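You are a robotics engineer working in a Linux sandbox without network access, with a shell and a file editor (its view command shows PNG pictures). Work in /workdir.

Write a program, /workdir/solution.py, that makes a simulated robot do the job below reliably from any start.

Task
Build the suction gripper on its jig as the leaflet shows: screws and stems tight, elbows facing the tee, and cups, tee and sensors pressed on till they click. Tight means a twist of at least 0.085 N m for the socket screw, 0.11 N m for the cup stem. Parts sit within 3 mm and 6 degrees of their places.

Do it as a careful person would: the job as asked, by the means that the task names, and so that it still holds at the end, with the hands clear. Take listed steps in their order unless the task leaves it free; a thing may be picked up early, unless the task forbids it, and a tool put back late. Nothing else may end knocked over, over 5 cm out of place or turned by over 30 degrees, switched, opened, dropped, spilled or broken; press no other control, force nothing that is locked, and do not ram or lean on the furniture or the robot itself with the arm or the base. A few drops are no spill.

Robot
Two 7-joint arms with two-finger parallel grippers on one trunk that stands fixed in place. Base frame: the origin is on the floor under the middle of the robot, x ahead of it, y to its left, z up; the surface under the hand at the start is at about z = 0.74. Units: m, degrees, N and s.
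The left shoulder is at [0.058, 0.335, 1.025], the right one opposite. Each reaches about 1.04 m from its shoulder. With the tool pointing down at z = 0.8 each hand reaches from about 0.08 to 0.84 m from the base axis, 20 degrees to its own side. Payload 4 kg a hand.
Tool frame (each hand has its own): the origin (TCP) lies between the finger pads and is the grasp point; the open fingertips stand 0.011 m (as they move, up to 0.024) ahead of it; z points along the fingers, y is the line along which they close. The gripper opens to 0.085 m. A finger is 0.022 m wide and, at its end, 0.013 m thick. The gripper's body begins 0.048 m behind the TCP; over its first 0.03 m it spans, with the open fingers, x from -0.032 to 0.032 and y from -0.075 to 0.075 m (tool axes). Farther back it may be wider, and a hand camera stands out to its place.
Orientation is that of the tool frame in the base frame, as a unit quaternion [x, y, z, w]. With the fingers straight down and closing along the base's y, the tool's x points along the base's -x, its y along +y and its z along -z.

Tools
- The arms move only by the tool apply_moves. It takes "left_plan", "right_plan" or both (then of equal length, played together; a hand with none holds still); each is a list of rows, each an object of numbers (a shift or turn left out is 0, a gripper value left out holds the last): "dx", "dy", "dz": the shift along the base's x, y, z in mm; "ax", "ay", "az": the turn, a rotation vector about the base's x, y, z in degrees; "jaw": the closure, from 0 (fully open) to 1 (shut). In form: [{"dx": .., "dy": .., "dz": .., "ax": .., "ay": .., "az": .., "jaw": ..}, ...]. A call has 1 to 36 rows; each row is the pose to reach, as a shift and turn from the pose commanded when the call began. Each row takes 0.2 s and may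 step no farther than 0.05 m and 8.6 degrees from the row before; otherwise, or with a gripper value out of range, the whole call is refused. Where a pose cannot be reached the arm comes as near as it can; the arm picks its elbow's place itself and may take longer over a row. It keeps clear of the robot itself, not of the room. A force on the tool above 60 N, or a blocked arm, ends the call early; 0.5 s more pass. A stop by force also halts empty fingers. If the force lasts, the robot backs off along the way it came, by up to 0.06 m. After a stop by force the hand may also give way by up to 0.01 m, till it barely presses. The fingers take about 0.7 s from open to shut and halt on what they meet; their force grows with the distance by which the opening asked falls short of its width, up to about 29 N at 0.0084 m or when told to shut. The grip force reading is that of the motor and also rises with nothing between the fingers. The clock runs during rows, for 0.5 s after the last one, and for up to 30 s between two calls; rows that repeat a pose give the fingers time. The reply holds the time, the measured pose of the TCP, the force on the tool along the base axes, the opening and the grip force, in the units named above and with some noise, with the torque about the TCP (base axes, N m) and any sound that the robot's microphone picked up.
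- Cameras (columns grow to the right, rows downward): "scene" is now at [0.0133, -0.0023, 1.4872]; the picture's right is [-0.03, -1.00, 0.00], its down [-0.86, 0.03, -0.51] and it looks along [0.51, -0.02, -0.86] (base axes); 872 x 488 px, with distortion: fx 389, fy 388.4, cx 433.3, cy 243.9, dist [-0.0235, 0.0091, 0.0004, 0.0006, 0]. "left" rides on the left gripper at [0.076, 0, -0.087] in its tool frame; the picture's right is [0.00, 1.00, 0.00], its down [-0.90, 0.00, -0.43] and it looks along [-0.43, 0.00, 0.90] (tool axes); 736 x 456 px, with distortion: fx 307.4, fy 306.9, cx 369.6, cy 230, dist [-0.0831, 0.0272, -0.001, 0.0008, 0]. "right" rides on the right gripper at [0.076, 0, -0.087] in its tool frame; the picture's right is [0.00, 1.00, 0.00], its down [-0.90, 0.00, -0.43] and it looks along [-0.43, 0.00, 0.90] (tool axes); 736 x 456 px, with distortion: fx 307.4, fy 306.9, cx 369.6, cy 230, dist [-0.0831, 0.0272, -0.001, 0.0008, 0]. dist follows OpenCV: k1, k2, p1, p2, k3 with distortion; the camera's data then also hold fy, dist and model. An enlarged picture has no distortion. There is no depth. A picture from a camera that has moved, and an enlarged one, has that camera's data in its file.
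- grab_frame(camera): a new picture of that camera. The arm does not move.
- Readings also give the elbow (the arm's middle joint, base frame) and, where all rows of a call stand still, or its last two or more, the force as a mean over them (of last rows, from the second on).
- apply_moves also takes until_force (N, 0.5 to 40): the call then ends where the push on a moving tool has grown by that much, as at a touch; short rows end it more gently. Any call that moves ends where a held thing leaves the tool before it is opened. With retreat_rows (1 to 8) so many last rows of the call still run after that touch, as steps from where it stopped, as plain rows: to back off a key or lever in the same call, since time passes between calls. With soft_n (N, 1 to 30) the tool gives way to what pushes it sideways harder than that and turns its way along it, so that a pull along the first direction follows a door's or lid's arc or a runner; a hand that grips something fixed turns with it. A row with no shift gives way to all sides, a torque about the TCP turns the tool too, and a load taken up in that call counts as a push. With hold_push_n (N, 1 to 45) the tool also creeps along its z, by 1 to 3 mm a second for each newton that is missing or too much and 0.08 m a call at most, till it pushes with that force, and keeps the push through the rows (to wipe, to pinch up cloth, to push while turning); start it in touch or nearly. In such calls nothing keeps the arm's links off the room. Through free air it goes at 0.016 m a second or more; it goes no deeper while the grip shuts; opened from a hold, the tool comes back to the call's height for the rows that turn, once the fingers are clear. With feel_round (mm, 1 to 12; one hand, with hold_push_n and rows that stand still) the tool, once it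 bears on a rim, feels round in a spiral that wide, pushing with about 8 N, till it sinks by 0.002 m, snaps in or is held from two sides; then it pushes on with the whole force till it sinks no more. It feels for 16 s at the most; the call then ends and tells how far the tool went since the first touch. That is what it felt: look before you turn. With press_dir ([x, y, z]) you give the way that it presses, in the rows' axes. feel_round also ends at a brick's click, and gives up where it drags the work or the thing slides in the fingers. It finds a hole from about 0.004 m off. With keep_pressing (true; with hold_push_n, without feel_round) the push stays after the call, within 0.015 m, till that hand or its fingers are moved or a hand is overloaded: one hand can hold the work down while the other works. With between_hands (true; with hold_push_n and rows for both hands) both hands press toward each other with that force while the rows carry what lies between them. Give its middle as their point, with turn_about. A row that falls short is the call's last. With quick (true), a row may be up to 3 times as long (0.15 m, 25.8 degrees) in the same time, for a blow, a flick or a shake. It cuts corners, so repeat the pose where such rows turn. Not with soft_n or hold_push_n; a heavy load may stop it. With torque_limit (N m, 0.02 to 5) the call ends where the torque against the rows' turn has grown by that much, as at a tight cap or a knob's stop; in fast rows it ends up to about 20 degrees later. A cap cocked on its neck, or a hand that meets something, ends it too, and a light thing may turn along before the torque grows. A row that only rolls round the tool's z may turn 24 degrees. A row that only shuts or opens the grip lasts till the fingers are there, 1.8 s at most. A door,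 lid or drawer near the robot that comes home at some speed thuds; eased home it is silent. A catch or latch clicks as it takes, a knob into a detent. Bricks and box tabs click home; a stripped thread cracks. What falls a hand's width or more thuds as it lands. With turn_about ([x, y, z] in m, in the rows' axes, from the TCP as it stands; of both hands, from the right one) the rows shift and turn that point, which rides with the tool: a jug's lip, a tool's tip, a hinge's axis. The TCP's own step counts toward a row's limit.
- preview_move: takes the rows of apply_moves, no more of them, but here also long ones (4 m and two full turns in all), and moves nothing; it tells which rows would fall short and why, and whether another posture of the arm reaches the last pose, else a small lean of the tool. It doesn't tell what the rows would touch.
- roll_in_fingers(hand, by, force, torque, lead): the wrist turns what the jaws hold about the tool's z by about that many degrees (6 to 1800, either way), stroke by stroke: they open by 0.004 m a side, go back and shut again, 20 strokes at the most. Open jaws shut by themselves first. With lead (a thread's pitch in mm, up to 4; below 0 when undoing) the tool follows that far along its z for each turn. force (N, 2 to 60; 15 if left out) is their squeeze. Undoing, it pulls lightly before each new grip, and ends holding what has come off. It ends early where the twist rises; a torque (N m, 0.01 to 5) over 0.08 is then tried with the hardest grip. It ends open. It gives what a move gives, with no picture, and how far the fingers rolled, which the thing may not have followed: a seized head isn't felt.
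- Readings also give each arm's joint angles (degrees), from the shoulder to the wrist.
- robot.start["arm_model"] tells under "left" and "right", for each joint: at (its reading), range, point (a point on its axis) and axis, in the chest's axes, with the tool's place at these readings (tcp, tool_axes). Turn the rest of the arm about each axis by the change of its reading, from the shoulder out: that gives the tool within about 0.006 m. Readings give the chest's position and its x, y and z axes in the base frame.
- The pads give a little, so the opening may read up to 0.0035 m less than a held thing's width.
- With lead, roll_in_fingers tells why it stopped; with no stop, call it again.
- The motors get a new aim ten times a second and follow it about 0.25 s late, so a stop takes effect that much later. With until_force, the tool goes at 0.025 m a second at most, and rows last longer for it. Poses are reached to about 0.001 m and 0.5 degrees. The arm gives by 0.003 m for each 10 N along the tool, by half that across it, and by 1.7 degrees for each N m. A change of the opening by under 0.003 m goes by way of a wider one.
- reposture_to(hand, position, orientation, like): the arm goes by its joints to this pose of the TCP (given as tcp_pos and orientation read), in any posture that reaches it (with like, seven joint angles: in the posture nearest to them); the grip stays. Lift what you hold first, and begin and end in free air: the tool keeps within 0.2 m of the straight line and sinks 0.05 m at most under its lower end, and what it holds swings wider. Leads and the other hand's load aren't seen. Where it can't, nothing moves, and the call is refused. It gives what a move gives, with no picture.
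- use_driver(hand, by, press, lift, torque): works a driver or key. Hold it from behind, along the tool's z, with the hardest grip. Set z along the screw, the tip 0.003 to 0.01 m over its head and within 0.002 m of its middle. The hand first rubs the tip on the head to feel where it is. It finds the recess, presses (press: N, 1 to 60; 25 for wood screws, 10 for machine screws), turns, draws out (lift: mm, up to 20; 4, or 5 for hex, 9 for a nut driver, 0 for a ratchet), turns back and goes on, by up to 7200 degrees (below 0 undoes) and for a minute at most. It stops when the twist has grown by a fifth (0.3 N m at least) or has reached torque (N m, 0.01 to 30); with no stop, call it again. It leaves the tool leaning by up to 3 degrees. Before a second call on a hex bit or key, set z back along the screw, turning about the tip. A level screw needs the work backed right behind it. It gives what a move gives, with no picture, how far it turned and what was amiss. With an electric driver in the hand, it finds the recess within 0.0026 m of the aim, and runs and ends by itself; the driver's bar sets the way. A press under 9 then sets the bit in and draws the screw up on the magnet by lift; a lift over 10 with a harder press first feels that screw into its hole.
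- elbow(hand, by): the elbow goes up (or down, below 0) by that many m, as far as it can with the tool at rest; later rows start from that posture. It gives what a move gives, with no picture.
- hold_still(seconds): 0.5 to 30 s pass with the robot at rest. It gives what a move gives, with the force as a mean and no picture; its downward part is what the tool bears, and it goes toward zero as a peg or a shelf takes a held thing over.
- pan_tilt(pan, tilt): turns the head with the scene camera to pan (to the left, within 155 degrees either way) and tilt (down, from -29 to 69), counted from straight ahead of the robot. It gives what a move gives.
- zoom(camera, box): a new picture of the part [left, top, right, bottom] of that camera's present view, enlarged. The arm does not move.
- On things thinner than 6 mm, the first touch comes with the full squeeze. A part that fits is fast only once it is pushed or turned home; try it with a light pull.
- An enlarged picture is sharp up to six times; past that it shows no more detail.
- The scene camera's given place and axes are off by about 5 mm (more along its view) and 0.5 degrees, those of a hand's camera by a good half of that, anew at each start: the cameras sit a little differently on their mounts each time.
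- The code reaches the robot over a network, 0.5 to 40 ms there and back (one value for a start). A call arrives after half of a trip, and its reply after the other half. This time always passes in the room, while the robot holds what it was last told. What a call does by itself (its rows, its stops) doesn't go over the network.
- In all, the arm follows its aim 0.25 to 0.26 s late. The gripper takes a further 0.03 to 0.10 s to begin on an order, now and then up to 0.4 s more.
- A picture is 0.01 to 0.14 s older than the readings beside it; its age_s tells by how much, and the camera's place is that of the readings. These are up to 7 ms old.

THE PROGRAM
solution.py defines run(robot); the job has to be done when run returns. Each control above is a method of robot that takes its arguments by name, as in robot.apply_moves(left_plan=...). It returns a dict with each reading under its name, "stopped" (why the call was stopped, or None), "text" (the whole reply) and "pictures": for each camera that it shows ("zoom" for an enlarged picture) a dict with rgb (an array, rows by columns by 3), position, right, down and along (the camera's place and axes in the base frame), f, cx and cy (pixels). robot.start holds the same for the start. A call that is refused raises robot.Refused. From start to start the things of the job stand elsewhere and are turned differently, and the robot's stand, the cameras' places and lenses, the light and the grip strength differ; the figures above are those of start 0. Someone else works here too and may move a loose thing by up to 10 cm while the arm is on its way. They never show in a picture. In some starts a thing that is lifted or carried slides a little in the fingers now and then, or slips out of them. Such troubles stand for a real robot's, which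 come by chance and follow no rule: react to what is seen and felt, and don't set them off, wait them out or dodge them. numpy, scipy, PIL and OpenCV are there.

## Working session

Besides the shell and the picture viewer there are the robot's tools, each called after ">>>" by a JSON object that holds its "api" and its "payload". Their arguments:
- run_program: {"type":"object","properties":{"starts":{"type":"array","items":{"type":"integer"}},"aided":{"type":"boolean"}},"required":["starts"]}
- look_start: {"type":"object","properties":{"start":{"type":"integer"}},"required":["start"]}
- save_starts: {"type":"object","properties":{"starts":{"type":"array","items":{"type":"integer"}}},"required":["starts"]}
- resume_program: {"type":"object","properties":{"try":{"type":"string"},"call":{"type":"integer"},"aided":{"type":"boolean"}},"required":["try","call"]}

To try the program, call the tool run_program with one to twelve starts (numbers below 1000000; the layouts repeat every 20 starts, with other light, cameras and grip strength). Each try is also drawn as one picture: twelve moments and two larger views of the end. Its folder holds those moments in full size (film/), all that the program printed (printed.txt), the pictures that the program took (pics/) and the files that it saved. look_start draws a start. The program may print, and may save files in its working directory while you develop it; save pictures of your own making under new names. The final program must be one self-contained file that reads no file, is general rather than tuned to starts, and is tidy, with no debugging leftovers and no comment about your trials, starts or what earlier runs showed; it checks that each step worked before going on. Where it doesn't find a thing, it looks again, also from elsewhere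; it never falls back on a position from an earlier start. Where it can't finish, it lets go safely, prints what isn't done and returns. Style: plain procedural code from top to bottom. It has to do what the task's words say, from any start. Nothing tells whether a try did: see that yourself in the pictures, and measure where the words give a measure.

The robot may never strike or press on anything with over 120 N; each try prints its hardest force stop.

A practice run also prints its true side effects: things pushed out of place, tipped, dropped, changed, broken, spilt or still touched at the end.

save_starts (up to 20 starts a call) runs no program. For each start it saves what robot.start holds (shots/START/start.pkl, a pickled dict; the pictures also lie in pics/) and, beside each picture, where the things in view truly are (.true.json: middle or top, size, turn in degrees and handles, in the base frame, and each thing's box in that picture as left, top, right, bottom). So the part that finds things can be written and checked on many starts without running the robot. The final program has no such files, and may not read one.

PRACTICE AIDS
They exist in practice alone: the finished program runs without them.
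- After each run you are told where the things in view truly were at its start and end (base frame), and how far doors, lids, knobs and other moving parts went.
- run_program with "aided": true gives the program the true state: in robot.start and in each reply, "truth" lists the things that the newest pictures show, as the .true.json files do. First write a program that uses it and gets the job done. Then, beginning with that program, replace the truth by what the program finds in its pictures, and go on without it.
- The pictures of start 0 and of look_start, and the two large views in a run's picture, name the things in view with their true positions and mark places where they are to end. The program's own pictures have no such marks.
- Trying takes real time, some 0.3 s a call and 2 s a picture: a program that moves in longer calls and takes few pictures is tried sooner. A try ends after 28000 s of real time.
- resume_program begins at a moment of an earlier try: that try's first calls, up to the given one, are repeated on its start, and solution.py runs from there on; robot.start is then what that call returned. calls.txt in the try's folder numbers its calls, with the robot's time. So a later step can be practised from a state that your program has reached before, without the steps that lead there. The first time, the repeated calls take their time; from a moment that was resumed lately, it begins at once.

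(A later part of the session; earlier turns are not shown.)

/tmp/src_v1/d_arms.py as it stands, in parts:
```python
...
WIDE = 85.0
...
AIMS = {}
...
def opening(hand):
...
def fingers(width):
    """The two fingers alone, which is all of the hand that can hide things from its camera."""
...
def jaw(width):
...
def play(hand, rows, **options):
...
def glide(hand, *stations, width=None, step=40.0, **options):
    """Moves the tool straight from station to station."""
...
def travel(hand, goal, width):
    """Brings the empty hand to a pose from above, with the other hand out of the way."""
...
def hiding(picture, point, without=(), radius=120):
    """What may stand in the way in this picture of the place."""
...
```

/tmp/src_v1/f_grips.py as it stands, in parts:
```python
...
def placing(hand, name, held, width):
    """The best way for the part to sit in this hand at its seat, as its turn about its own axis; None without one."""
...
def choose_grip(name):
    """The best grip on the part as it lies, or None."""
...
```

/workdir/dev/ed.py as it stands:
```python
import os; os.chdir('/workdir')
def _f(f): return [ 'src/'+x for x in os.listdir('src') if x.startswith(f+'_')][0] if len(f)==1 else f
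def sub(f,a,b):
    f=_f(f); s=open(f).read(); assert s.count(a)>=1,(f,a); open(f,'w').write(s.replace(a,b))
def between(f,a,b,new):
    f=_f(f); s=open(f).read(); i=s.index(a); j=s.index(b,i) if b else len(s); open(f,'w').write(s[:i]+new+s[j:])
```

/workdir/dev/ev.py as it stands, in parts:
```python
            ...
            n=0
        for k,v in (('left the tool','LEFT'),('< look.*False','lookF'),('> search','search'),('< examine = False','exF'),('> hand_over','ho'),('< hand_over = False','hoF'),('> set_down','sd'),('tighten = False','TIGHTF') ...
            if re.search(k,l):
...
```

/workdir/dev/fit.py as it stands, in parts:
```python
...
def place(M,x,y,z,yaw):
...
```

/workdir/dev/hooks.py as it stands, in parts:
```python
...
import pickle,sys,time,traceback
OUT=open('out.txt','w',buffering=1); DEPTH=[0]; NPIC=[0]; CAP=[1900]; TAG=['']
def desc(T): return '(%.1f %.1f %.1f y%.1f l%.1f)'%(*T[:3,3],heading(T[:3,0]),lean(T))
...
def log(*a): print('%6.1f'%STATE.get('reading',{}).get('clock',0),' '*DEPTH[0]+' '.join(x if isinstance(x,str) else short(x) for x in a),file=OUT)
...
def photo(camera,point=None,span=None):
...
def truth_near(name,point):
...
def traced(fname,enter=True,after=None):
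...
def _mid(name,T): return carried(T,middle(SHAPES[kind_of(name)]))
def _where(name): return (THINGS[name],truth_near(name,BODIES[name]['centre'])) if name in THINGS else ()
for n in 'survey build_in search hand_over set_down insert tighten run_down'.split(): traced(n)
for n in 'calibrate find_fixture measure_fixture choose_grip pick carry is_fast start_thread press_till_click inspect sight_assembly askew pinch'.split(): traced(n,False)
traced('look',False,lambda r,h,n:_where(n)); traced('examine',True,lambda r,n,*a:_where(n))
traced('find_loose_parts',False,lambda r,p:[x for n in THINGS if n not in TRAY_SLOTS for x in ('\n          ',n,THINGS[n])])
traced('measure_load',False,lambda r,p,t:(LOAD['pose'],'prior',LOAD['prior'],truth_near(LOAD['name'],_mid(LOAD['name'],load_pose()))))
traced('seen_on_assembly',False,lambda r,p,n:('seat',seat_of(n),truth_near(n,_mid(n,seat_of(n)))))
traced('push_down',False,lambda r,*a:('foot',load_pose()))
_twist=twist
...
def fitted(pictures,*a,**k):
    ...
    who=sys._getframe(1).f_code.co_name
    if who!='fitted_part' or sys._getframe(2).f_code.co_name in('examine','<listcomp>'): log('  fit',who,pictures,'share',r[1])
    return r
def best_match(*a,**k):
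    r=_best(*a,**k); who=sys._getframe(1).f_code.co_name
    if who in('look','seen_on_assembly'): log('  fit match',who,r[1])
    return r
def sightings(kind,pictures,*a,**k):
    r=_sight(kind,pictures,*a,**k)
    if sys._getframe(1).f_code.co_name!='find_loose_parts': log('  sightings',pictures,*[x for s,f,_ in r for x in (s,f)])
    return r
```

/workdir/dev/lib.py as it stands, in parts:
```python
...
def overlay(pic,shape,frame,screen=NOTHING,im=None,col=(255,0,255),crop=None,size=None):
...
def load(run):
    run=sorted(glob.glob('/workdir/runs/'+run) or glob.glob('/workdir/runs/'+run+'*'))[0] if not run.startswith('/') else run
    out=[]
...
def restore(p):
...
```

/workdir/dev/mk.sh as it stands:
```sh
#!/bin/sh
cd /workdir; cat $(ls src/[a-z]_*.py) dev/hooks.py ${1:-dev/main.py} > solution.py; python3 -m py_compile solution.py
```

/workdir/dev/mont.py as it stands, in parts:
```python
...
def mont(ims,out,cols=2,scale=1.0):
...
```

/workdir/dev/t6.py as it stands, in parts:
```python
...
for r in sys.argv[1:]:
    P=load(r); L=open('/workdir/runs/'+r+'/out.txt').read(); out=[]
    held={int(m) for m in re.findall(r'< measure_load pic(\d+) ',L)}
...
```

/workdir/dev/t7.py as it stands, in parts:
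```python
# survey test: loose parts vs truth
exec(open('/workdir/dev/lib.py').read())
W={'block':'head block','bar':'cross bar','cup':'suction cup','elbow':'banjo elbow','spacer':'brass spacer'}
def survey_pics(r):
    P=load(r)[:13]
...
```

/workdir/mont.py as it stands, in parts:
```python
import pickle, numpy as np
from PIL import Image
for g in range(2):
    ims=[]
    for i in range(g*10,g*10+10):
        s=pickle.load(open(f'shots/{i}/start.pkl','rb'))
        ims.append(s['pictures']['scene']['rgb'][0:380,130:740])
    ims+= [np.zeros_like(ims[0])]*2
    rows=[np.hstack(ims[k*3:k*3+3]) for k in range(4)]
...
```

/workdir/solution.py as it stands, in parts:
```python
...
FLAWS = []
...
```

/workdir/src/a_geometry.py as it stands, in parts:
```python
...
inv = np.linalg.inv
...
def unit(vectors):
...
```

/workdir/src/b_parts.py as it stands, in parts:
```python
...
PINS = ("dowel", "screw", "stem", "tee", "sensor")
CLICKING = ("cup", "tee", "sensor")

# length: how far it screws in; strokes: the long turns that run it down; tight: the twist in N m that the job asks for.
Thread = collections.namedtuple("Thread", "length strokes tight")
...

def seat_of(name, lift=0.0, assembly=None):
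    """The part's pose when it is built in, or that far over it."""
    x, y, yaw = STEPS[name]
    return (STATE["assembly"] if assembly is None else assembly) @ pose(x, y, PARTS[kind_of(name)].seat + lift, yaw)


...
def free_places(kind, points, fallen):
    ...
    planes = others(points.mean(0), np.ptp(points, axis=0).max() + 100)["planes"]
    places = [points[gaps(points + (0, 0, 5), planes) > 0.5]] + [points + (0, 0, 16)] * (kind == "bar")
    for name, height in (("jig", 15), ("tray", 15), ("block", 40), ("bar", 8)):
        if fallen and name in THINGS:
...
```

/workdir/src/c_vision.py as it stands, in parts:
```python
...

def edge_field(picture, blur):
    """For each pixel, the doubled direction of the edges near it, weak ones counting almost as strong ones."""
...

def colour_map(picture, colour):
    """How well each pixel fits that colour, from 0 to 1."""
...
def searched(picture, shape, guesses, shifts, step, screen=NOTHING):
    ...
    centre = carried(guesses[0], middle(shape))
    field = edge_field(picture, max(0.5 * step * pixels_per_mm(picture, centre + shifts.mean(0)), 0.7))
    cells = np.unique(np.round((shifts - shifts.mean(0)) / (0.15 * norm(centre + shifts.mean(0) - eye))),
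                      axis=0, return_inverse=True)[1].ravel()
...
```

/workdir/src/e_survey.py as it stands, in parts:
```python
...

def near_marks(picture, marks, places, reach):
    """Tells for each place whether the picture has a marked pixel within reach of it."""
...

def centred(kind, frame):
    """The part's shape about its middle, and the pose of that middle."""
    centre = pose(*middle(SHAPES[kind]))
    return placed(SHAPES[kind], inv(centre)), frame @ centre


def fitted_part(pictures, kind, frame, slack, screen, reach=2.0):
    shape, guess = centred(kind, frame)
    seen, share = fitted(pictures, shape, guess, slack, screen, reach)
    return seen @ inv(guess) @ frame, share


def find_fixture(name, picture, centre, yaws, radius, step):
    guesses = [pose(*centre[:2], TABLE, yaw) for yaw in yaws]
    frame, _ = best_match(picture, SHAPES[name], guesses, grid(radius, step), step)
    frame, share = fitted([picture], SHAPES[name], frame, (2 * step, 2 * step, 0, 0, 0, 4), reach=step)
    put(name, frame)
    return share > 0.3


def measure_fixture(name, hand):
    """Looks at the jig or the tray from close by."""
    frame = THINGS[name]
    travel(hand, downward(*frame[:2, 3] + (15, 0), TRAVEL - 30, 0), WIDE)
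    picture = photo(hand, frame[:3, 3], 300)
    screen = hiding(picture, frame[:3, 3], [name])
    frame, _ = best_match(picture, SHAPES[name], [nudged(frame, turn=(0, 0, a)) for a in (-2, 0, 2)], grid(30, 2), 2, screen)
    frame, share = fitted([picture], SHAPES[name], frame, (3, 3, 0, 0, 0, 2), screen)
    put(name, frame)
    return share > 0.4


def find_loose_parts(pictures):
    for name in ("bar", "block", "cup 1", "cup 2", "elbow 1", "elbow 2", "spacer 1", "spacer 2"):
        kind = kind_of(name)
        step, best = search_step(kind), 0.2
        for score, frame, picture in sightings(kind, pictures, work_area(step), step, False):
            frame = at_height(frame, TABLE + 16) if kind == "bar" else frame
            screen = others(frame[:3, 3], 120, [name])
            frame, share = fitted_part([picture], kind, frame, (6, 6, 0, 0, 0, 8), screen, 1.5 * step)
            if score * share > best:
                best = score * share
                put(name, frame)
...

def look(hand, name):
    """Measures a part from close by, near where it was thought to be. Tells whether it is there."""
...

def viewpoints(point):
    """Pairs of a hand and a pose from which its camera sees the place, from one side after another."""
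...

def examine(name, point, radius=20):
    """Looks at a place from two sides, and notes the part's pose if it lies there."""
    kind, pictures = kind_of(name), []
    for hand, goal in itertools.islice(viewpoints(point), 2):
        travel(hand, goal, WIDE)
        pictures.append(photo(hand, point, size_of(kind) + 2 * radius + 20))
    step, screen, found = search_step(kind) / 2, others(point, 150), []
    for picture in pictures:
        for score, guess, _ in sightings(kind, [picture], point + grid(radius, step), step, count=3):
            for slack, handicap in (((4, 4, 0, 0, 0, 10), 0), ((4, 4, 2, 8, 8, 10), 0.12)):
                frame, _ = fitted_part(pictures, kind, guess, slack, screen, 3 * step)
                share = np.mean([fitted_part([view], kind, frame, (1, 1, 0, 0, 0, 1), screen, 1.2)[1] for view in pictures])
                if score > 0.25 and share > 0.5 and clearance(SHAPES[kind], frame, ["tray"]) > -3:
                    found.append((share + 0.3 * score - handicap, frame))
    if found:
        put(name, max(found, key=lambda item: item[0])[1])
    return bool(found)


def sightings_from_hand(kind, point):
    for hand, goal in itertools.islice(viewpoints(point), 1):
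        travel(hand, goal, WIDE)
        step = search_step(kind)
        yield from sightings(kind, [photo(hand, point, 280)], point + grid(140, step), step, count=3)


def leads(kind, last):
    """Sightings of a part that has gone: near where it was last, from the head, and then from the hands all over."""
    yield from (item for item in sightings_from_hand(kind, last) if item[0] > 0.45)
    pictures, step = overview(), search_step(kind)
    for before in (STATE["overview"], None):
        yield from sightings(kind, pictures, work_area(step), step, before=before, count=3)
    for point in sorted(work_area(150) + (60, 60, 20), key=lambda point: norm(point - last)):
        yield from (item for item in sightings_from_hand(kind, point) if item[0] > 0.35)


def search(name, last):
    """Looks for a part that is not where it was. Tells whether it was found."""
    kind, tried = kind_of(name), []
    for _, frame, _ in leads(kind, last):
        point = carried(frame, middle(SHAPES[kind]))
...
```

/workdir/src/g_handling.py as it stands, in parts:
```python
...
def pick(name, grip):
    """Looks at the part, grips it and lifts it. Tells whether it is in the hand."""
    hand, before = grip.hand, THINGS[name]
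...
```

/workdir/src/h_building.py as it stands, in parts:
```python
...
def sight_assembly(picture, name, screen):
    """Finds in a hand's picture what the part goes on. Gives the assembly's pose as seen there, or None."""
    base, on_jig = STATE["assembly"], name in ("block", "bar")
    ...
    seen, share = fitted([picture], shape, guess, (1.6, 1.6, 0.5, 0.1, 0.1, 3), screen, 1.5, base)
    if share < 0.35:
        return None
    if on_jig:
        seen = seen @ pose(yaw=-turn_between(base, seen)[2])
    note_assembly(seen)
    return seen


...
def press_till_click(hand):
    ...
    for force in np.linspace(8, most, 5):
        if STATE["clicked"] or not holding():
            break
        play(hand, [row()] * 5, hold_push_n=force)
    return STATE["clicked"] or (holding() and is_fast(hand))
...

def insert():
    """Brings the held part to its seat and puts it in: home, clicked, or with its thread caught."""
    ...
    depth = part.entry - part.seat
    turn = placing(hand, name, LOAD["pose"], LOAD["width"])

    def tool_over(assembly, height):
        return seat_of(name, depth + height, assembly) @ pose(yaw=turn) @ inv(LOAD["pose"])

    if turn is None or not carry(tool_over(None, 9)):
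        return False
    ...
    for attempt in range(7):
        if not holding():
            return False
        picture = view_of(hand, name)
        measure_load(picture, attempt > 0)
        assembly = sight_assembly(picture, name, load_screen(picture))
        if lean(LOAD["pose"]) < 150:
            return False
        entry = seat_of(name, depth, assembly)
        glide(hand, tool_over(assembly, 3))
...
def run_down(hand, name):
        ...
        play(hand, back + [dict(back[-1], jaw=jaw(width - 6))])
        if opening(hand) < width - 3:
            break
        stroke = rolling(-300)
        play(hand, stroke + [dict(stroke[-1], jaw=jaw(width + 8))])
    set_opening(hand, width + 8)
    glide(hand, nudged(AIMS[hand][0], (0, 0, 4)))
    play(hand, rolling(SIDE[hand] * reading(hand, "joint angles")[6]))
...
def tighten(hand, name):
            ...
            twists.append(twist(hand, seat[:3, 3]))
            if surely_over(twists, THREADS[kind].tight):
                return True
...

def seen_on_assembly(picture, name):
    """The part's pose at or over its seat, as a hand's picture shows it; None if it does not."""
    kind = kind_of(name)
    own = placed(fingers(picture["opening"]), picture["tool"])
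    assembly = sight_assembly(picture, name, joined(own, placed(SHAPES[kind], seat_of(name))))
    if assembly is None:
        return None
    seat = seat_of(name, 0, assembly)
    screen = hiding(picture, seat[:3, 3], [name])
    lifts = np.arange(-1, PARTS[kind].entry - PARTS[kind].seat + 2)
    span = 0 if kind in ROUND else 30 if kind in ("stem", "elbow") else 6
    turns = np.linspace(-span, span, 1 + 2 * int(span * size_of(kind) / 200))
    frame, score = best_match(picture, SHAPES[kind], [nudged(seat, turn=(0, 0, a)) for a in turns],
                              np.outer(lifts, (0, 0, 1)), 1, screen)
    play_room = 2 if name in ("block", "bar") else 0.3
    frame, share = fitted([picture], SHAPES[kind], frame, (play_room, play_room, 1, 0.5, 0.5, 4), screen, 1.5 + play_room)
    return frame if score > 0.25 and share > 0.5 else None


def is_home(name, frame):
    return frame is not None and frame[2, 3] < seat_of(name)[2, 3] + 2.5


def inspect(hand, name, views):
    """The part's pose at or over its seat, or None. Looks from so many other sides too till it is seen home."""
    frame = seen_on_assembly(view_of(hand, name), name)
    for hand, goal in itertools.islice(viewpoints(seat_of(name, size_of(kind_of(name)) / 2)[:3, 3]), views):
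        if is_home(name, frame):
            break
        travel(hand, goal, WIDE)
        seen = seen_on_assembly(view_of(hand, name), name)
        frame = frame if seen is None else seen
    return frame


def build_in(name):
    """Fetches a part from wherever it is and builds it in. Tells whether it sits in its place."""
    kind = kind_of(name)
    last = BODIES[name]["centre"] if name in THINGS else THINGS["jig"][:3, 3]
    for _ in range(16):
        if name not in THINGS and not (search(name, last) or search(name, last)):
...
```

```bash
cd /workdir && cat > dev/t8.py <<'E'
exec(open('/workdir/dev/lib.py').read())
import re,collections
_f=fitted; _b=best_match; last=[0,0]
def fitted(*a,**k):
    r=_f(*a,**k); last[1]=r[1]; last[2:]=[r[0]]; return r
def best_match(*a,**k):
    r=_b(*a,**k); last[0]=r[1]; return r
res=collections.defaultdict(list); names=list(STEPS)
for r in sys.argv[1:]:
    P=load(r); L=open('/workdir/runs/'+r+'/out.txt').read()
    for m in re.finditer(r'< seen_on_assembly pic(\d+) ([a-z]+(?: \d)?) =',L):
        p=P[int(m.group(1))]; name=m.group(2); restore(p)
        if name in BUILT: continue
        seen_on_assembly(p,name); res[kind_of(name),'present'].append('%d/%d/%+.0f'%(last[0]*100,last[1]*100,last[2][2,3]-seat_of(name)[2,3]))
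        restore(p); BUILT.append(name); put(name,seat_of(name))
        for n in names[names.index(name)+1:names.index(name)+3]:
            below={'bar':['dowel 2'],'screw':['bar'],'stem':['bar'],'elbow':['stem '+n[-1]],'spacer':['elbow '+n[-1]],'cup':['spacer '+n[-1]]}.get(kind_of(n),[])
            c=seat_of(n,12)[:3,3]
            if all(b in BUILT for b in below) and within(p,project(p,c),40):
                last[:2]=0,0; seen_on_assembly(p,n); res[kind_of(n),'absent'].append('%d/%d'%(last[0]*100,last[1]*100))
for k in sorted(res): print(k,' '.join(res[k]))
E
python3 dev/t8.py 020_start0 021_start1 021_start2 021_start3
```

```text
('bar', 'absent') 2/10 4/28 3/13 0/10 4/23
('bar', 'present') 70/96/-0 71/98/-1 71/95/+1
('block', 'present') 78/95/-0 74/86/-1 76/97/-1
('cup', 'absent') 6/41 7/25 6/30 7/25
('cup', 'present') 71/80/+1 73/81/-2 66/81/+1 67/76/+1
('dowel', 'absent') 20/16 19/19 28/22 12/35 5/17 25/9 18/34 21/17 24/17
('dowel', 'present') 54/75/-0 45/74/-0 53/78/+0 63/59/-0 38/55/-1 28/31/-1 18/14/-1 42/63/-1
('elbow', 'absent') 9/17 6/24 6/30 9/16 4/16 4/39
('elbow', 'present') 56/62/-1 35/33/-0 53/75/-1 51/69/-1
('screw', 'absent') 4/24 6/17 8/11 5/33 5/27 7/27 6/16 4/16 7/7
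('screw', 'present') 66/87/-1 66/80/-1 60/91/-0 68/87/+1 50/36/-1
('sensor', 'present') 75/67/+3 49/47/+1 64/57/+1 62/86/-1 38/35/+2 45/39/+1 45/40/+0 86/90/+4 48/44/+1 50/53/+1 73/51/+0 55/84/-2
('spacer', 'absent') 2/31 0/21 7/20 1/25
('spacer', 'present') 52/71/-0 38/78/-1 60/66/+1 57/73/+1
('stem', 'absent') 10/12 13/8 8/13 24/25 11/12
('stem', 'present') 72/74/-1 74/81/-0 69/75/-1 77/73/-1
('tee', 'absent') 1/10
('tee', 'present') 73/74/-1 69/84/+1
```

```bash
cd /workdir && python3 - <<'E'
exec(open('dev/ed.py').read())
between('e','def near_marks','def find_fixture','''def centred(kind, frame):
    """The part's shape about its middle, and the pose of that middle."""
    centre = pose(*middle(SHAPES[kind]))
    return placed(SHAPES[kind], inv(centre)), frame @ centre


def fitted_part(pictures, kind, frame, slack, screen, reach=2.0):
    shape, guess = centred(kind, frame)
    seen, share = fitted(pictures, shape, guess, slack, screen, reach)
    return seen @ inv(guess) @ frame, share


def pixels_from(marks):
    return cv2.distanceTransform((~marks).astype(np.uint8), cv2.DIST_L2, 3)


def near_marks(picture, marks, places, reach):
    """Tells for each place whether the picture has a marked pixel within reach of it."""
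    columns, rows = np.clip(project(picture, places + (0, 0, 5)), 0, np.array(marks.shape[::-1]) - 1).astype(int).T
    return pixels_from(marks)[rows, columns] < reach * pixels_per_mm(picture, places.mean(0))


def changes(picture, before):
    now, then = (cv2.GaussianBlur(tones(item), (0, 0), 1.0) for item in (picture, before))
    change = norm(now * np.median(then / now, axis=(0, 1)) - then, axis=2)
    return change > max(0.8, 4 * np.median(change))


def unexplained(picture, point):
    """The picture with its edge field blanked along the edges of the things that are known."""
    marks = np.zeros(picture["rgb"].shape[:2], bool)
    for body in BODIES.values():
        pixels = project(picture, outline(body, np.eye(4), picture["camera"][:3, 3], most=1200)[:, :3])
        marks[tuple(pixels[within(picture, pixels, 0)].astype(int).T[::-1])] = True
    far = pixels_from(marks) > 2.2 * pixels_per_mm(picture, point)
    return dict(picture, field=edge_field(picture) * far[..., None])


def peaks(picture, kind, guesses, shifts, step, count):
    """The best few fits of the part among these guesses and shifts, each with its merit."""
    shape, screen = SHAPES[kind], hiding(picture, shifts.mean(0), radius=400)
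    scores, choices = searched(unexplained(picture, shifts.mean(0)), shape, guesses, shifts, step, screen)
    for _ in range(count):
        best = scores.argmax()
        frame = nudged(guesses[choices[best]], shifts[best])
        shown = in_sight(carried(frame, shape["corners"]), picture["camera"][:3, 3], screen["planes"])
        if scores[best] > 0.15 and shown.mean() > 0.4:
            near = hiding(picture, frame[:3, 3])
            frame, share = fitted_part([picture], kind, frame, (6, 6, 0, 0, 0, 8), near, 1.5 * step)
            yield scores[best] * share, frame
        scores[(norm(shifts - shifts[best], axis=1) < 8 * step) & (abs(shifts[:, 2] - shifts[best, 2]) < 3)] = 0


def sightings(kind, pictures, points, step, least, fallen=True, before=None):
    """Up to three poses of such a part near these points with at least that merit, the likeliest first."""
    guesses = ways_to_rest(kind, np.degrees(2.6 * step / size_of(kind)), fallen)
    places = free_places(kind, points, fallen)
    colours = [colour for colour in SHAPES[kind]["skin"][:, 6] if colour != PLAIN]
    nearest = np.argmin([norm(project(picture, places) / picture["rgb"].shape[1::-1] - 0.5, axis=1)
                         for picture in pictures], axis=0)
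    found = []
    for i, picture in enumerate(pictures):
        shifts = places[(nearest == i) & within(picture, project(picture, places))]
        if len(shifts) and colours:
            marks = colour_map(picture, colours[0]) > 0.3
            shifts = shifts[near_marks(picture, marks, shifts, 45 if kind in PINS else 12)]
        if len(shifts) and before:
            shifts = shifts[near_marks(picture, changes(picture, before[i]), shifts, 6)]
        if len(shifts):
            found += [item for item in peaks(picture, kind, guesses, shifts, step, 10) if item[0] > least]
    return sorted(found, key=lambda item: -item[0])[:3]


''')
between('e','def find_loose_parts','def survey','''def find_loose_parts(pictures):
    for name in ("bar", "block", "cup 1", "cup 2", "elbow 1", "elbow 2", "spacer 1", "spacer 2"):
        step = search_step(kind_of(name))
        for _, frame in sightings(kind_of(name), pictures, work_area(step), step, 0.2, fallen=False)[:1]:
            put(name, frame)
            if name == "bar":
                put("rest", at_height(frame, TABLE))


''')
between('e','def examine','def search(','''def examine(name, point, radius=20):
    """Looks at a place from two sides, and notes the part's pose if it lies there."""
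    kind, pictures = kind_of(name), []
    for hand, goal in itertools.islice(viewpoints(point), 2):
        travel(hand, goal, WIDE)
        pictures.append(photo(hand, point, size_of(kind) + 2 * radius + 20))
    step, screen, found = search_step(kind) / 2, others(point, 150), []
    for picture in pictures:
        for merit, guess in sightings(kind, [picture], point + grid(radius, step), step, 0.12):
            for slack, handicap in (((4, 4, 0, 0, 0, 10), 0), ((4, 4, 2, 8, 8, 10), 0.12)):
                frame, _ = fitted_part(pictures, kind, guess, slack, screen, 3 * step)
                share = np.mean([fitted_part([view], kind, frame, (2, 2, 0, 0, 0, 2), screen, 1.5)[1]
                                 for view in pictures])
                if share > 0.45 and clearance(SHAPES[kind], frame, ["tray"]) > -1.5:
                    found.append((share + 0.5 * merit - handicap, frame))
    if found:
        put(name, max(found, key=lambda item: item[0])[1])
    return bool(found)


def sightings_from_hand(kind, point, least):
    for hand, goal in itertools.islice(viewpoints(point), 1):
        travel(hand, goal, WIDE)
        step = search_step(kind)
        yield from sightings(kind, [photo(hand, point, 280)], point + grid(140, step), step, least)


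def leads(kind, last):
    """Sightings of a part that has gone: near where it was last, from the head, and then from the hands all over."""
    yield from sightings_from_hand(kind, last, 0.28)
    pictures, step = overview(), search_step(kind)
    for before, least in ((STATE["overview"], 0.1), (None, 0.2)):
        yield from sightings(kind, pictures, work_area(step), step, least, before=before)
    for point in (last + (45, 0, 0), last - (45, 0, 0)):
        yield from sightings_from_hand(kind, point, 0.12)
    for point in sorted(work_area(150) + (60, 60, 20), key=lambda point: norm(point - last)):
        yield from sightings_from_hand(kind, point, 0.2)


''')
sub('e','for _, frame, _ in leads','for _, frame in leads')
between('c','def edge_field','def colour_map','''def edge_field(picture):
    """For each pixel, the doubled direction of the edge there, weak ones counting almost as strong ones."""
    if "field" not in picture:
        across, along = (cv2.Sobel(tones(picture), cv2.CV_32F, *order) / 8 for order in ((1, 0), (0, 1)))
        field = np.dstack([(across ** 2 - along ** 2).sum(2), 2 * (across * along).sum(2)])
        strength = np.sqrt(norm(field, axis=2, keepdims=True)) + 1e-6
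        picture["field"] = field / (strength * (strength + 0.25))
    return picture["field"]


''')
sub('c','''    field = edge_field(picture, max(0.5 * step * pixels_per_mm(picture, centre + shifts.mean(0)), 0.7))
''','''    blur = max(0.5 * step * pixels_per_mm(picture, centre + shifts.mean(0)), 0.7)
    field = cv2.GaussianBlur(edge_field(picture), (0, 0), blur) * np.float32(np.hypot(1, blur / 2))
''')
sub('b','''    places = [points[gaps(points + (0, 0, 5), planes) > 0.5]] + [points + (0, 0, 16)] * (kind == "bar")
''','''    places = [points + (0, 0, 16)] if kind == "bar" else []
    if fallen or kind != "bar":
        places.append(points[gaps(points + (0, 0, 5), planes) > 0.5])
''')
sub('dev/hooks.py',"for s,f,_ in r","for s,f in r")
sub('dev/hooks.py',"in('examine','<listcomp>')","in('xx',)")
E
python3 dev/t7.py 020_start0 021_start1 021_start2 021_start3
cat > /tmp/v.py <<'E'
exec(open('/workdir/dev/lib.py').read())
P=load('021_start3')
restore(P[20]); forget('dowel 2'); t=time.time()
print([(round(m,2),desc(f)) for m,f in sightings('dowel',[P[20]],np.array([501,74,760])+grid(140,2.5),2.5,0.1)],time.time()-t)
restore(P[27]); t=time.time(); ov=[dict(p,camera=P[27]['mount']@p['camera']) for p in P[:13] if p['source']=='scene'][2:5]
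for b in (ov,None): print([(round(m,2),desc(f)) for m,f in sightings('dowel',P[27:30],work_area(2.5),2.5,0.1,before=b)],time.time()-t)
print(THINGS.keys())
def try_examine(name,pics,point,radius=20):
    global photo,travel,viewpoints
    restore(pics[0]); forget(name); it=iter(pics); photo=lambda *a:next(it); travel=lambda *a:0; viewpoints=lambda p:[('left',0)]*2
    r=examine(name,np.array(point),radius); print(name,r,desc(THINGS[name]) if r else '')
try_examine('dowel 2',P[30:32],(513,167,744)); try_examine('dowel 2',P[21:23],(401,69,744)); try_examine('dowel 2',P[23:25],(503,69,759)); try_examine('dowel 2',P[25:27],(526,-35,759))
P=load('021_start2'); try_examine('cup 2',P[70:72],(613,-17,749));try_examine('cup 1',P[58:60],(349,-200,749),30)
E
python3 /tmp/v.py
```

```text
020_start0 ba:2/-0 bl:0/1 cu:0/0 cu:1/0 el:1/1 el:1/1 sp:1/0 sp:2/0 16s
021_start1 ba:1/-0 bl:1/-1 cu:1/0 cu:1/0 el:1/0 el:0/-0 sp:0/0 sp:2/0 24s
021_start2 ba:1/-0 bl:2/-0 cu:0/0 cu:2/0 el:1/-1 el:2/-1 sp:1/0 sp:2/0 25s
021_start3 ba:1/-0 bl:1/-0 cu:2/0 cu:1/0 el:0/0 el:1/0 sp:2/0 sp:1/0 22s
[(np.float64(0.34), '(517.5 155.8 743.9) yaw -64.6 lean 90.0'), (np.float64(0.27), '(417.4 72.2 743.9) yaw -42.1 lean 90.0'), (np.float64(0.22), '(490.0 68.6 758.9) yaw 172.8 lean 90.0')] 6.624276638031006
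[(np.float64(0.24), '(505.8 176.1 743.9) yaw 132.5 lean 90.0'), (np.float64(0.1), '(471.5 237.3 755.0) yaw 0.0 lean 0.0')] 3.0346193313598633
[(np.float64(0.32), '(772.2 -137.7 743.9) yaw 74.1 lean 90.0'), (np.float64(0.25), '(519.7 156.8 743.9) yaw 116.7 lean 90.0'), (np.float64(0.24), '(501.8 -48.1 743.9) yaw 176.0 lean 90.0')] 16.066954612731934
dict_keys(['jig', 'tray', 'leaflet', 'neighbour', 'screw 1', 'screw 2', 'stem 1', 'stem 2', 'sensor 1', 'sensor 2', 'tee', 'key', 'bar', 'rest', 'cup 1', 'cup 2', 'elbow 1', 'elbow 2', 'spacer 1', 'spacer 2', 'block', 'dowel 1'])
dowel 2 True (510.1 178.2 743.9) yaw 113.8 lean 90.0
dowel 2 False 
dowel 2 False 
dowel 2 False 
cup 2 True (615.9 -17.9 739.0) yaw 0.1 lean 1.5
cup 1 True (350.2 -200.9 740.0) yaw 0.1 lean 0.0
```

```bash
cd /workdir && cat > /tmp/v.py <<'E'
exec(open('/workdir/dev/lib.py').read())
def try_examine(name,pics,point,radius=20):
    global photo,travel,viewpoints
    restore(pics[0]); forget(name); it=iter(pics); photo=lambda *a:next(it); travel=lambda *a:0; viewpoints=lambda p:[('left',0)]*2
    r=examine(name,np.array(point),radius); print(name,r,desc(THINGS[name]) if r else '')
_fp=fitted_part; ims=[]
def fitted_part(pics,kind,frame,slack,screen,reach=2):
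    r=_fp(pics,kind,frame,slack,screen,reach)
    if lean(frame)<10:
        print([p['n'] for p in pics],slack,desc(r[0]),'%.2f'%r[1])
        if slack[0]==2 and len(ims)<4: ims.append(overlay(pics[0],SHAPES[kind],r[0],screen,crop=1.5,size=400))
    return r
P=load('021_start2'); try_examine('cup 2',P[70:72],(613,-17,749))
mont(ims,'/tmp/a.png',4,1)
E
python3 /tmp/v.py | head -9
```

```text
[70] (6, 6, 0, 0, 0, 8) (614.7 -16.8 740.0) yaw 0.1 lean 0.0 0.78
[70, 71] (4, 4, 0, 0, 0, 10) (614.7 -16.8 740.0) yaw 0.2 lean 0.0 0.54
[70] (2, 2, 0, 0, 0, 2) (614.7 -16.8 740.0) yaw 0.2 lean 0.0 0.78
[71] (2, 2, 0, 0, 0, 2) (615.0 -17.0 740.0) yaw 0.2 lean 0.0 0.31
[70, 71] (4, 4, 2, 8, 8, 10) (615.2 -16.9 739.9) yaw -0.1 lean 1.7 0.61
[70] (2, 2, 0, 0, 0, 2) (615.2 -16.9 739.9) yaw -0.1 lean 1.7 0.91
[71] (2, 2, 0, 0, 0, 2) (615.6 -17.3 739.9) yaw -0.1 lean 1.7 0.31
[71] (6, 6, 0, 0, 0, 8) (616.1 -18.7 740.0) yaw 0.0 lean 0.0 0.69
[70, 71] (4, 4, 0, 0, 0, 10) (616.1 -18.6 740.0) yaw 0.0 lean 0.0 0.50
```

View /tmp/a.png

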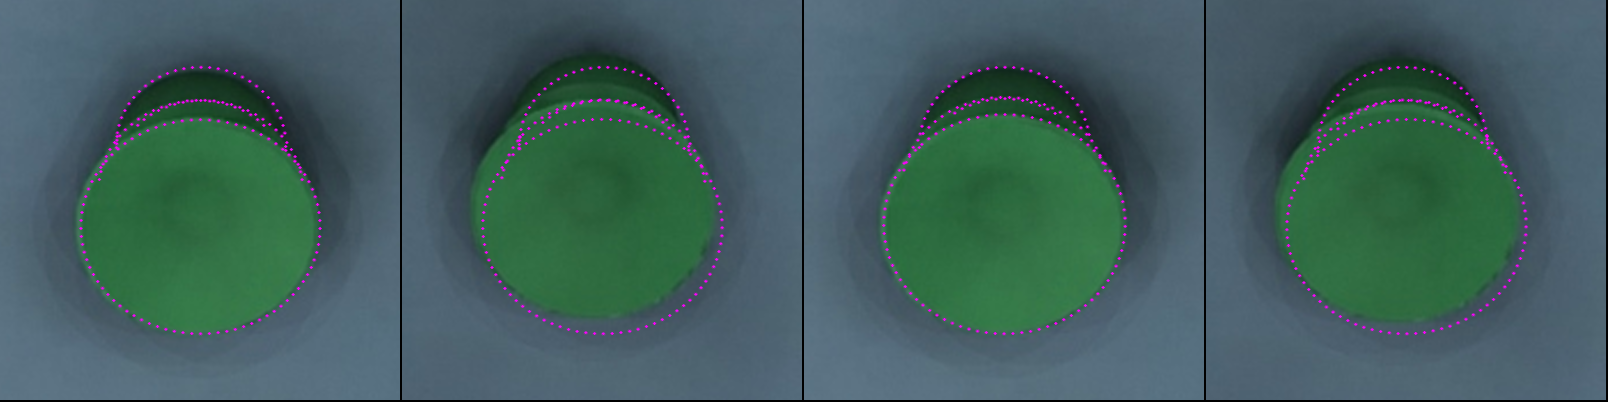

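```bash
cd /workdir && python3 - <<'E'
exec(open('dev/ed.py').read())
between('e','def look','def viewpoints','''def matched(picture, kind, frame, radius, turns, screen):
    """Finds the part within that radius and those turns of a pose. Gives its pose, and how well it fits from 0 to 2."""
    shape, guess = centred(kind, frame)
    guesses = [nudged(guess, turn=(0, 0, angle)) for angle in turns]
    seen, score = best_match(picture, shape, guesses, grid(radius, 1), 1, screen)
    seen, share = fitted([picture], shape, seen, (2, 2, 0, 0, 0, 8), screen, 1.5)
    return seen @ inv(guess) @ frame, score + min(share, 2 * score)


def look(hand, name):
    """Measures a part from close by, near where it was thought to be. Tells whether it is there."""
    kind, centre = kind_of(name), BODIES[name]["centre"]
    picture = photo(hand, centre, min(size_of(kind) + 50, 190))
    span = 0 if kind in ROUND and lean(THINGS[name]) < 10 else 30 if kind == "stem" else 12
    turns = np.linspace(-span, span, 1 + 2 * int(span * size_of(kind) / 250))
    frame, fit = matched(picture, kind, THINGS[name], 14, turns, hiding(picture, centre, [name]))
    if fit > 0.75:
        put(name, frame)
    return fit > 0.75


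''')
between('e','    for picture in pictures:\n        for merit, guess','    if found:','''    for picture in pictures:
        for _, guess in sightings(kind, [picture], point + grid(radius, step), step, 0.12):
            free, _ = fitted_part(pictures, kind, guess, (4, 4, 2, 8, 8, 10), screen, 3 * step)
            for frame, handicap in ((guess, 0), (free, 0.2)):
                fit = np.mean([matched(view, kind, frame, 3, [0], screen)[1] for view in pictures])
                if fit > 0.85 and clearance(SHAPES[kind], frame, ["tray"]) > -1.5:
                    found.append((fit - handicap, frame))
''')
sub('dev/hooks.py',"if who in('look','seen_on_assembly')","if who in('seen_on_assembly',)")
sub('dev/hooks.py',"    if who!='fitted_part' or sys._getframe(2).f_code.co_name in('xx',): log","    if who not in('fitted_part','matched'): log")
open('dev/hooks.py','a').write('''_matched=matched
def matched(p,*a):
    r=_matched(p,*a); log('  fit matched',p,r[0],r[1]); return r
''')

# ---- pick / lift
sub('g','''    """Looks at the part, grips it and lifts it. Tells whether it is in the hand."""''','''    """Looks at the part and grips it. Tells whether it is between the fingers."""''')
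sub('g','''    forget(name)
    way = (0, 0, 14) if lean(goal) > 170 else 60 * unit(np.array([0, 0, 0.2]) - goal[:3, 2])
    glide(hand, nudged(AIMS[hand][0], way), step=4, until_force=15)
    return True
''','''    forget(name)
    return True


def lift(hand):
    """Takes the gripped part gently off its support."""
    start = AIMS[hand][0]
    way = (0, 0, 14) if lean(start) > 170 else 60 * unit(np.array([0, 0, 0.2]) - start[:3, 2])
    glide(hand, nudged(start, way), step=4, until_force=15)
''')

# ---- insert
sub('h','''    def tool_over(assembly, height):
        return seat_of(name, depth + height, assembly) @ pose(yaw=turn) @ inv(LOAD["pose"])

    if turn is None or not carry(tool_over(None, 9)):''','''    if turn is None or not carry(tool_over(name, turn, 9)):''')
sub('h','''    turn = placing(hand, name, LOAD["pose"], LOAD["width"])

''','''    turn = placing(hand, name, LOAD["pose"], LOAD["width"])
''')
sub('h','''def insert():''','''def tool_over(name, turn, height):
    """The tool's pose with the held part that high over its entry.

    The end of the bar dips when a sensor is pressed into it, so a sensor leans outward by as much.
    """
    part = PARTS[kind_of(name)]
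    dip = 1.8 * np.sign(STEPS[name][0]) * (kind_of(name) == "sensor")
    return seat_of(name, part.entry - part.seat + height) @ pose(pitch=dip) @ pose(yaw=turn) @ inv(LOAD["pose"])


def insert():''')
sub('h','tool_over(assembly, ','tool_over(name, turn, ')
sub('h','''        assembly = sight_assembly(picture, name, load_screen(picture))
''','''        sight_assembly(picture, name, load_screen(picture))
''')
sub('h','entry = seat_of(name, depth, assembly)','entry = seat_of(name, depth)')
sub('h','''        if not holding():
            return False
        if entry''','''        if STATE["clicked"] or not holding():
            return STATE["clicked"]
        if entry''')
sub('b','''def seat_of(name, lift=0.0, assembly=None):''','''def seat_of(name, height=0.0):''')
sub('b','''    return (STATE["assembly"] if assembly is None else assembly) @ pose(x, y, PARTS[kind_of(name)].seat + lift, yaw)''','''    return STATE["assembly"] @ pose(x, y, PARTS[kind_of(name)].seat + height, yaw)''')
sub('h','''Gives the assembly's pose as seen there, or None."""''','''Notes the assembly's pose, and tells whether it was seen."""''')
sub('h','''    if share < 0.35:
        return None
    if on_jig:
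        seen = seen @ pose(yaw=-turn_between(base, seen)[2])
    note_assembly(seen)
    return seen
''','''    if share > 0.35:
        note_assembly(seen @ pose(yaw=-turn_between(base, seen)[2]) if on_jig else seen)
    return share > 0.35
''')
sub('h','''        if opening(hand) < width - 3:
            break
        stroke = rolling(-300)
        play(hand, stroke + [dict(stroke[-1], jaw=jaw(width + 8))])
''','''        stroke = rolling(-300)
        if opening(hand) < width - 3 or play(hand, stroke + [dict(stroke[-1], jaw=jaw(width + 8))])["stopped"]:
            break
''')
sub('h','if surely_over(twists, THREADS[kind].tight):','if surely_over(twists, THREADS[kind].tight + 0.012):')
between('h','def seen_on_assembly',None,'''def seen_on_assembly(picture, name):
    """The part's pose at or over its seat, as a hand's picture shows it; None if it does not."""
    kind = kind_of(name)
    own = placed(fingers(picture["opening"]), picture["tool"])
    if not sight_assembly(picture, name, joined(own, placed(SHAPES[kind], seat_of(name)))):
        return None
    seat = seat_of(name)
    screen = hiding(picture, seat[:3, 3], [name])
    lifts = np.outer(np.arange(-1, PARTS[kind].entry - PARTS[kind].seat + 2), (0, 0, 1))
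    span = 0 if kind in ROUND else 30 if kind in ("stem", "elbow") else 6
    turns = np.linspace(-span, span, 1 + 2 * int(span * size_of(kind) / 200))
    frame, score = best_match(picture, SHAPES[kind], [nudged(seat, turn=(0, 0, a)) for a in turns], lifts, 1, screen)
    leeway = 2 if name in ("block", "bar") else 0.4
    frame, share = fitted([picture], SHAPES[kind], frame, (leeway, leeway, 1, 0.5, 0.5, 4), screen, 1.5 + leeway)
    return frame if score + min(share, 2 * score) > 0.68 else None


def is_home(name, frame):
    return frame is not None and frame[2, 3] < seat_of(name)[2, 3] + 2.5


def inspect(hand, name, views):
    """The part's pose at or over its seat, or None. Looks from so many other sides too till it is seen home."""
    frame = seen_on_assembly(view_of(hand, name), name)
    top = seat_of(name, SHAPES[kind_of(name)]["corners"][:, 2].max() + 2)[:3, 3]
    for hand, goal in itertools.islice(viewpoints(top), views):
        if is_home(name, frame):
            break
        travel(hand, goal, WIDE)
        seen = seen_on_assembly(view_of(hand, name), name)
        frame = frame if seen is None else seen
    return frame


def screw_home(hand, name):
    """Turns in a part whose thread has caught, and tells whether it is tight."""
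    run_down(hand, name)
    if tighten(hand, name):
        return True
    withdraw(hand, 28)
    return seen_on_assembly(view_of(hand, name), name) is not None and tighten(hand, name)


def fetch_and_insert(name, grip):
    """Does with a gripped part what the grip was chosen for. Tells whether it went into its seat."""
    in_seat = grip.use == "build in" and norm((load_pose() - seat_of(name))[:2, 3]) < 3
    if in_seat and kind_of(name) in FASTENED and is_fast(grip.hand):
        return True
    lift(grip.hand)
    return (grip.use == "build in" or (grip.use == "hand over" and hand_over())) and insert()


def build_in(name):
    """Fetches a part from wherever it is and builds it in. Tells whether it sits in its place."""
    kind = kind_of(name)
    last = BODIES[name]["centre"] if name in THINGS else THINGS["jig"][:3, 3]
    for _ in range(16):
        if name not in THINGS and not (search(name, last) or search(name, last)):
            return False
        last, grip = BODIES[name]["centre"], choose_grip(name)
        if grip is None:
            forget(name)
        if grip is None or not pick(name, grip):
            continue
        done = fetch_and_insert(name, grip)
        hand, last = LOAD["hand"], np.array([*load_pose()[:2, 3], TABLE + 20])
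        if not done and holding():
            set_down()
        elif done or norm((last - seat_of(name)[:3, 3])[:2]) < 25:
            done = done and (kind not in THREADS or screw_home(hand, name))
            withdraw(hand, 28 if kind == "stem" else LOAD["width"] + 9)
            frame = seat_of(name) if done and kind in FASTENED else inspect(hand, name, 3 if done else 1)
            if done if kind in FASTENED else is_home(name, frame):
                BUILT.append(name)
                note_assembly(frame if name in ("block", "bar") else STATE["assembly"])
                return True
            if frame is not None:
                put(name, frame)
    return False
''')
sub('b','''CLICKING = ("cup", "tee", "sensor")
''','''CLICKING = ("cup", "tee", "sensor")
FASTENED = ("screw", "stem", *CLICKING)
''')
sub('dev/hooks.py',"for n in 'survey build_in search hand_over set_down insert tighten run_down'.split(): traced(n)","""for n in 'survey build_in search hand_over set_down insert tighten run_down'.split(): traced(n)
_screw_home=screw_home
def screw_home(h,n):
    r=_screw_home(h,n)
    if 'truth' in STATE['robot'].start:
        withdraw(h,28 if 'stem' in n else 18,20); view_of(h,n); log('< ended',n,truth_near(n,_mid(n,seat_of(n))))
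    return r""")
sub('dev/ev.py',"< seen_on_assembly \\S+ (screw|stem)","< ended (screw|stem)")
sub('dev/ev.py',"sight_assembly.*= None","sight_assembly.*= False")
E
python3 /tmp/v.py | grep -v "^\["; grep -n "set_down\|def set_down" -A0 src/*.py; sed -n '/^def set_down/,/^def meeting/p' src/g_handling.py | tail -8
```

```text
cup 2 True (614.7 -16.8 740.0) yaw 0.1 lean 0.0
src/f_grips.py:90:def tilt_to_set_down(kind, held):
--
src/f_grips.py:98:def holds_to_set_down(name):
--
src/f_grips.py:104:            yield cost + 2 * max(tilt_to_set_down(kind, inv(hold[0]) @ THINGS[name])[1], 15), hold
--
src/f_grips.py:127:    for use, holds in (*uses, ("set down", holds_to_set_down)):
--
src/g_handling.py:126:def set_down():
--
src/g_handling.py:130:    tilt, _ = tilt_to_set_down(kind, LOAD["pose"])
--
src/h_building.py:257:            set_down()
--
src/z_run.py:59:        set_down()
    if goal is not None and carry(nudged(goal, (0, 0, 10))):
        glide(hand, nudged(goal, (0, 0, -1.5)), step=1.5, until_force=3)
    point = carried(load_pose(), middle(SHAPES[kind]))
    withdraw(hand, LOAD["width"] + 16)
    return examine(name, np.array([*point[:2], TABLE + 8]), 30)


def meeting(name):Traceback (most recent call last):
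  File "/tmp/v.py", line 14, in <module>
    mont(ims,'/tmp/a.png',4,1)
    ~~~~^^^^^^^^^^^^^^^^^^^^^^
  File "/workdir/dev/mont.py", line 6, in mont
    H=max(i.shape[0] for i in ims); W=max(i.shape[1] for i in ims)
ValueError: max() iterable argument is empty
```

```bash
cd /workdir && grep -oh "heard: [a-z, ]*" runs/02*/out.txt | sort | uniq -c; python3 - <<'E'
exec(open('dev/ed.py').read())
between('h','def screw_home','def fetch_and_insert','''def let_go():
    withdraw(LOAD["hand"], 28 if kind_of(LOAD["name"]) == "stem" else LOAD["width"] + 9)


def screw_home(hand, name):
    """Turns in a part whose thread has caught, and tells whether it stays in its seat."""
    run_down(hand, name)
    for _ in range(2):
        if tighten(hand, name):
            return True
        let_go()
        if seen_on_assembly(view_of(hand, name), name) is None:
            return False
    FLAWS.append(f"{name} could not be shown to be tight")
    return True


''')
sub('h','''            withdraw(hand, 28 if kind == "stem" else LOAD["width"] + 9)
''','''            let_go()
''')
sub('dev/hooks.py','CAP=[1900]','CAP=[2400]')
E
dev/mk.sh && python3 -m pyflakes solution.py 2>/dev/null | head; cat dev/t1.py | head -40
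```

```text
      8 heard: snap  
      2 heard: snap stopped in row 
exec(open('/workdir/dev/lib.py').read())
import os
def layout(n):
    THINGS.clear();BODIES.clear();BUILT.clear()
    T=json.load(open('shots/%d/pics/000_scene.true.json'%n)); T=T if isinstance(T,list) else T['things']
    if n<12:
        f='/tmp/lay%d.pkl'%n
        if not os.path.exists(f):
            P=load('017_start%d'%n); wide,near=P[4],P[5]
            find_fixture("jig", near, (450, 0), range(60, 121, 5), 260, 6)
            find_fixture("tray", near, THINGS["jig"][:2, 3] + (40, 230), range(-44, 45, 4), 150, 6)
            find_fixture("leaflet", wide, THINGS["jig"][:2, 3] + (270, 0), range(-30, 31, 3), 220, 8)
            pickle.dump(dict(THINGS),open(f,'wb'))
        for k,v in pickle.load(open(f,'rb')).items(): put(k,v)
    STATE["views"] = [THINGS["jig"][:3, 3] + (55, y, 0) for y in (-270, 0, 270)]
    note_assembly(THINGS['jig']); put("neighbour", pose(*THINGS["jig"][:3, 3]))
    for name, slot in TRAY_SLOTS.items(): put(name, THINGS["tray"] @ pose(*slot))
    for name in STEPS:
        if name in TRAY_SLOTS: continue
        c=[x for x in T if x['name'].endswith(kind_of(name))]; i=int(name[-1])-1 if name[-1].isdigit() else 0
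        if i>=len(c): continue
        x=c[i]; put(name,resting(kind_of(name),(x['centre'][0]*1000,x['centre'][1]*1000,x['foot_top_z'][0]*1000),x['yaw']))
    if 'bar' in THINGS: put('rest',at_height(THINGS['bar'],TABLE))
if __name__=='__main__' and len(sys.argv)>1:
  for n in map(int,sys.argv[1:]):
    layout(n); out=[]
    for name in STEPS:
        if name in THINGS:
            g=choose_grip(name)
            if g is None: out.append('%s NONE %s'%(name,desc(THINGS[name])))
            elif g.use!='build in' or room_for(name,g)<4 or g.spare<14: out.append('%s:%s %s w%.1f s%d r%.1f %s'%(name,g.use[0],g.hand[0],g.width,g.spare,room_for(name,g),desc(THINGS[name])))
        BUILT.append(name); put(name,seat_of(name))
    print(n,desc(THINGS['jig']),' | '.join(out))
```

```bash
cd /workdir && time python3 dev/t1.py 4 5 6 7 8 9 10 11 2>&1 | cut -c1-330; python3 dev/t8.py 021_start3 | tail -3; python3 - <<'E'
import ast,builtins
src=open('/workdir/solution.py').read(); t=ast.parse(src)
defined=set(dir(builtins))
for n in ast.walk(t):
    if isinstance(n,(ast.FunctionDef,ast.ClassDef)): defined.add(n.name)
    if isinstance(n,ast.arg): defined.add(n.arg)
    if isinstance(n,ast.Name) and isinstance(n.ctx,ast.Store): defined.add(n.id)
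    if isinstance(n,ast.alias): defined.add((n.asname or n.name).split('.')[0])
    if isinstance(n,ast.ExceptHandler) and n.name: defined.add(n.name)
print({n.id for n in ast.walk(t) if isinstance(n,ast.Name)}-defined)
E
```

```text
4 (412.8 48.8 740.0) yaw 90.2 lean 0.0 
5 (465.4 -0.4 740.0) yaw 90.4 lean 0.0 
6 (460.0 3.2 740.0) yaw 90.0 lean 0.0 
7 (457.9 9.1 740.0) yaw 90.1 lean 0.0 spacer 2:s r w15.8 s14 r4.3 (472.0 -132.0 740.0) yaw 36.0 lean 0.0
8 (362.4 -49.7 740.0) yaw 89.9 lean 0.0 bar:b l w43.6 s14 r2.2 (469.0 -66.0 756.0) yaw -95.0 lean 0.0
9 (450.8 -54.4 740.0) yaw 89.8 lean 0.0 spacer 2:s r w15.8 s14 r4.5 (462.0 -193.0 740.0) yaw 98.0 lean 0.0
10 (351.9 51.9 740.0) yaw 90.2 lean 0.0 
11 (413.1 -2.0 740.0) yaw 90.6 lean 0.0 elbow 1:b l w31.4 s7 r4.5 (495.5 -75.3 740.0) yaw -77.0 lean 0.0
('screw', 'absent') 6/14 4/18 7/7
('screw', 'present') 50/36/-1
('stem', 'absent') 11/12
set()
real	0m17.354s
user	0m17.390s
sys	0m0.135s
```

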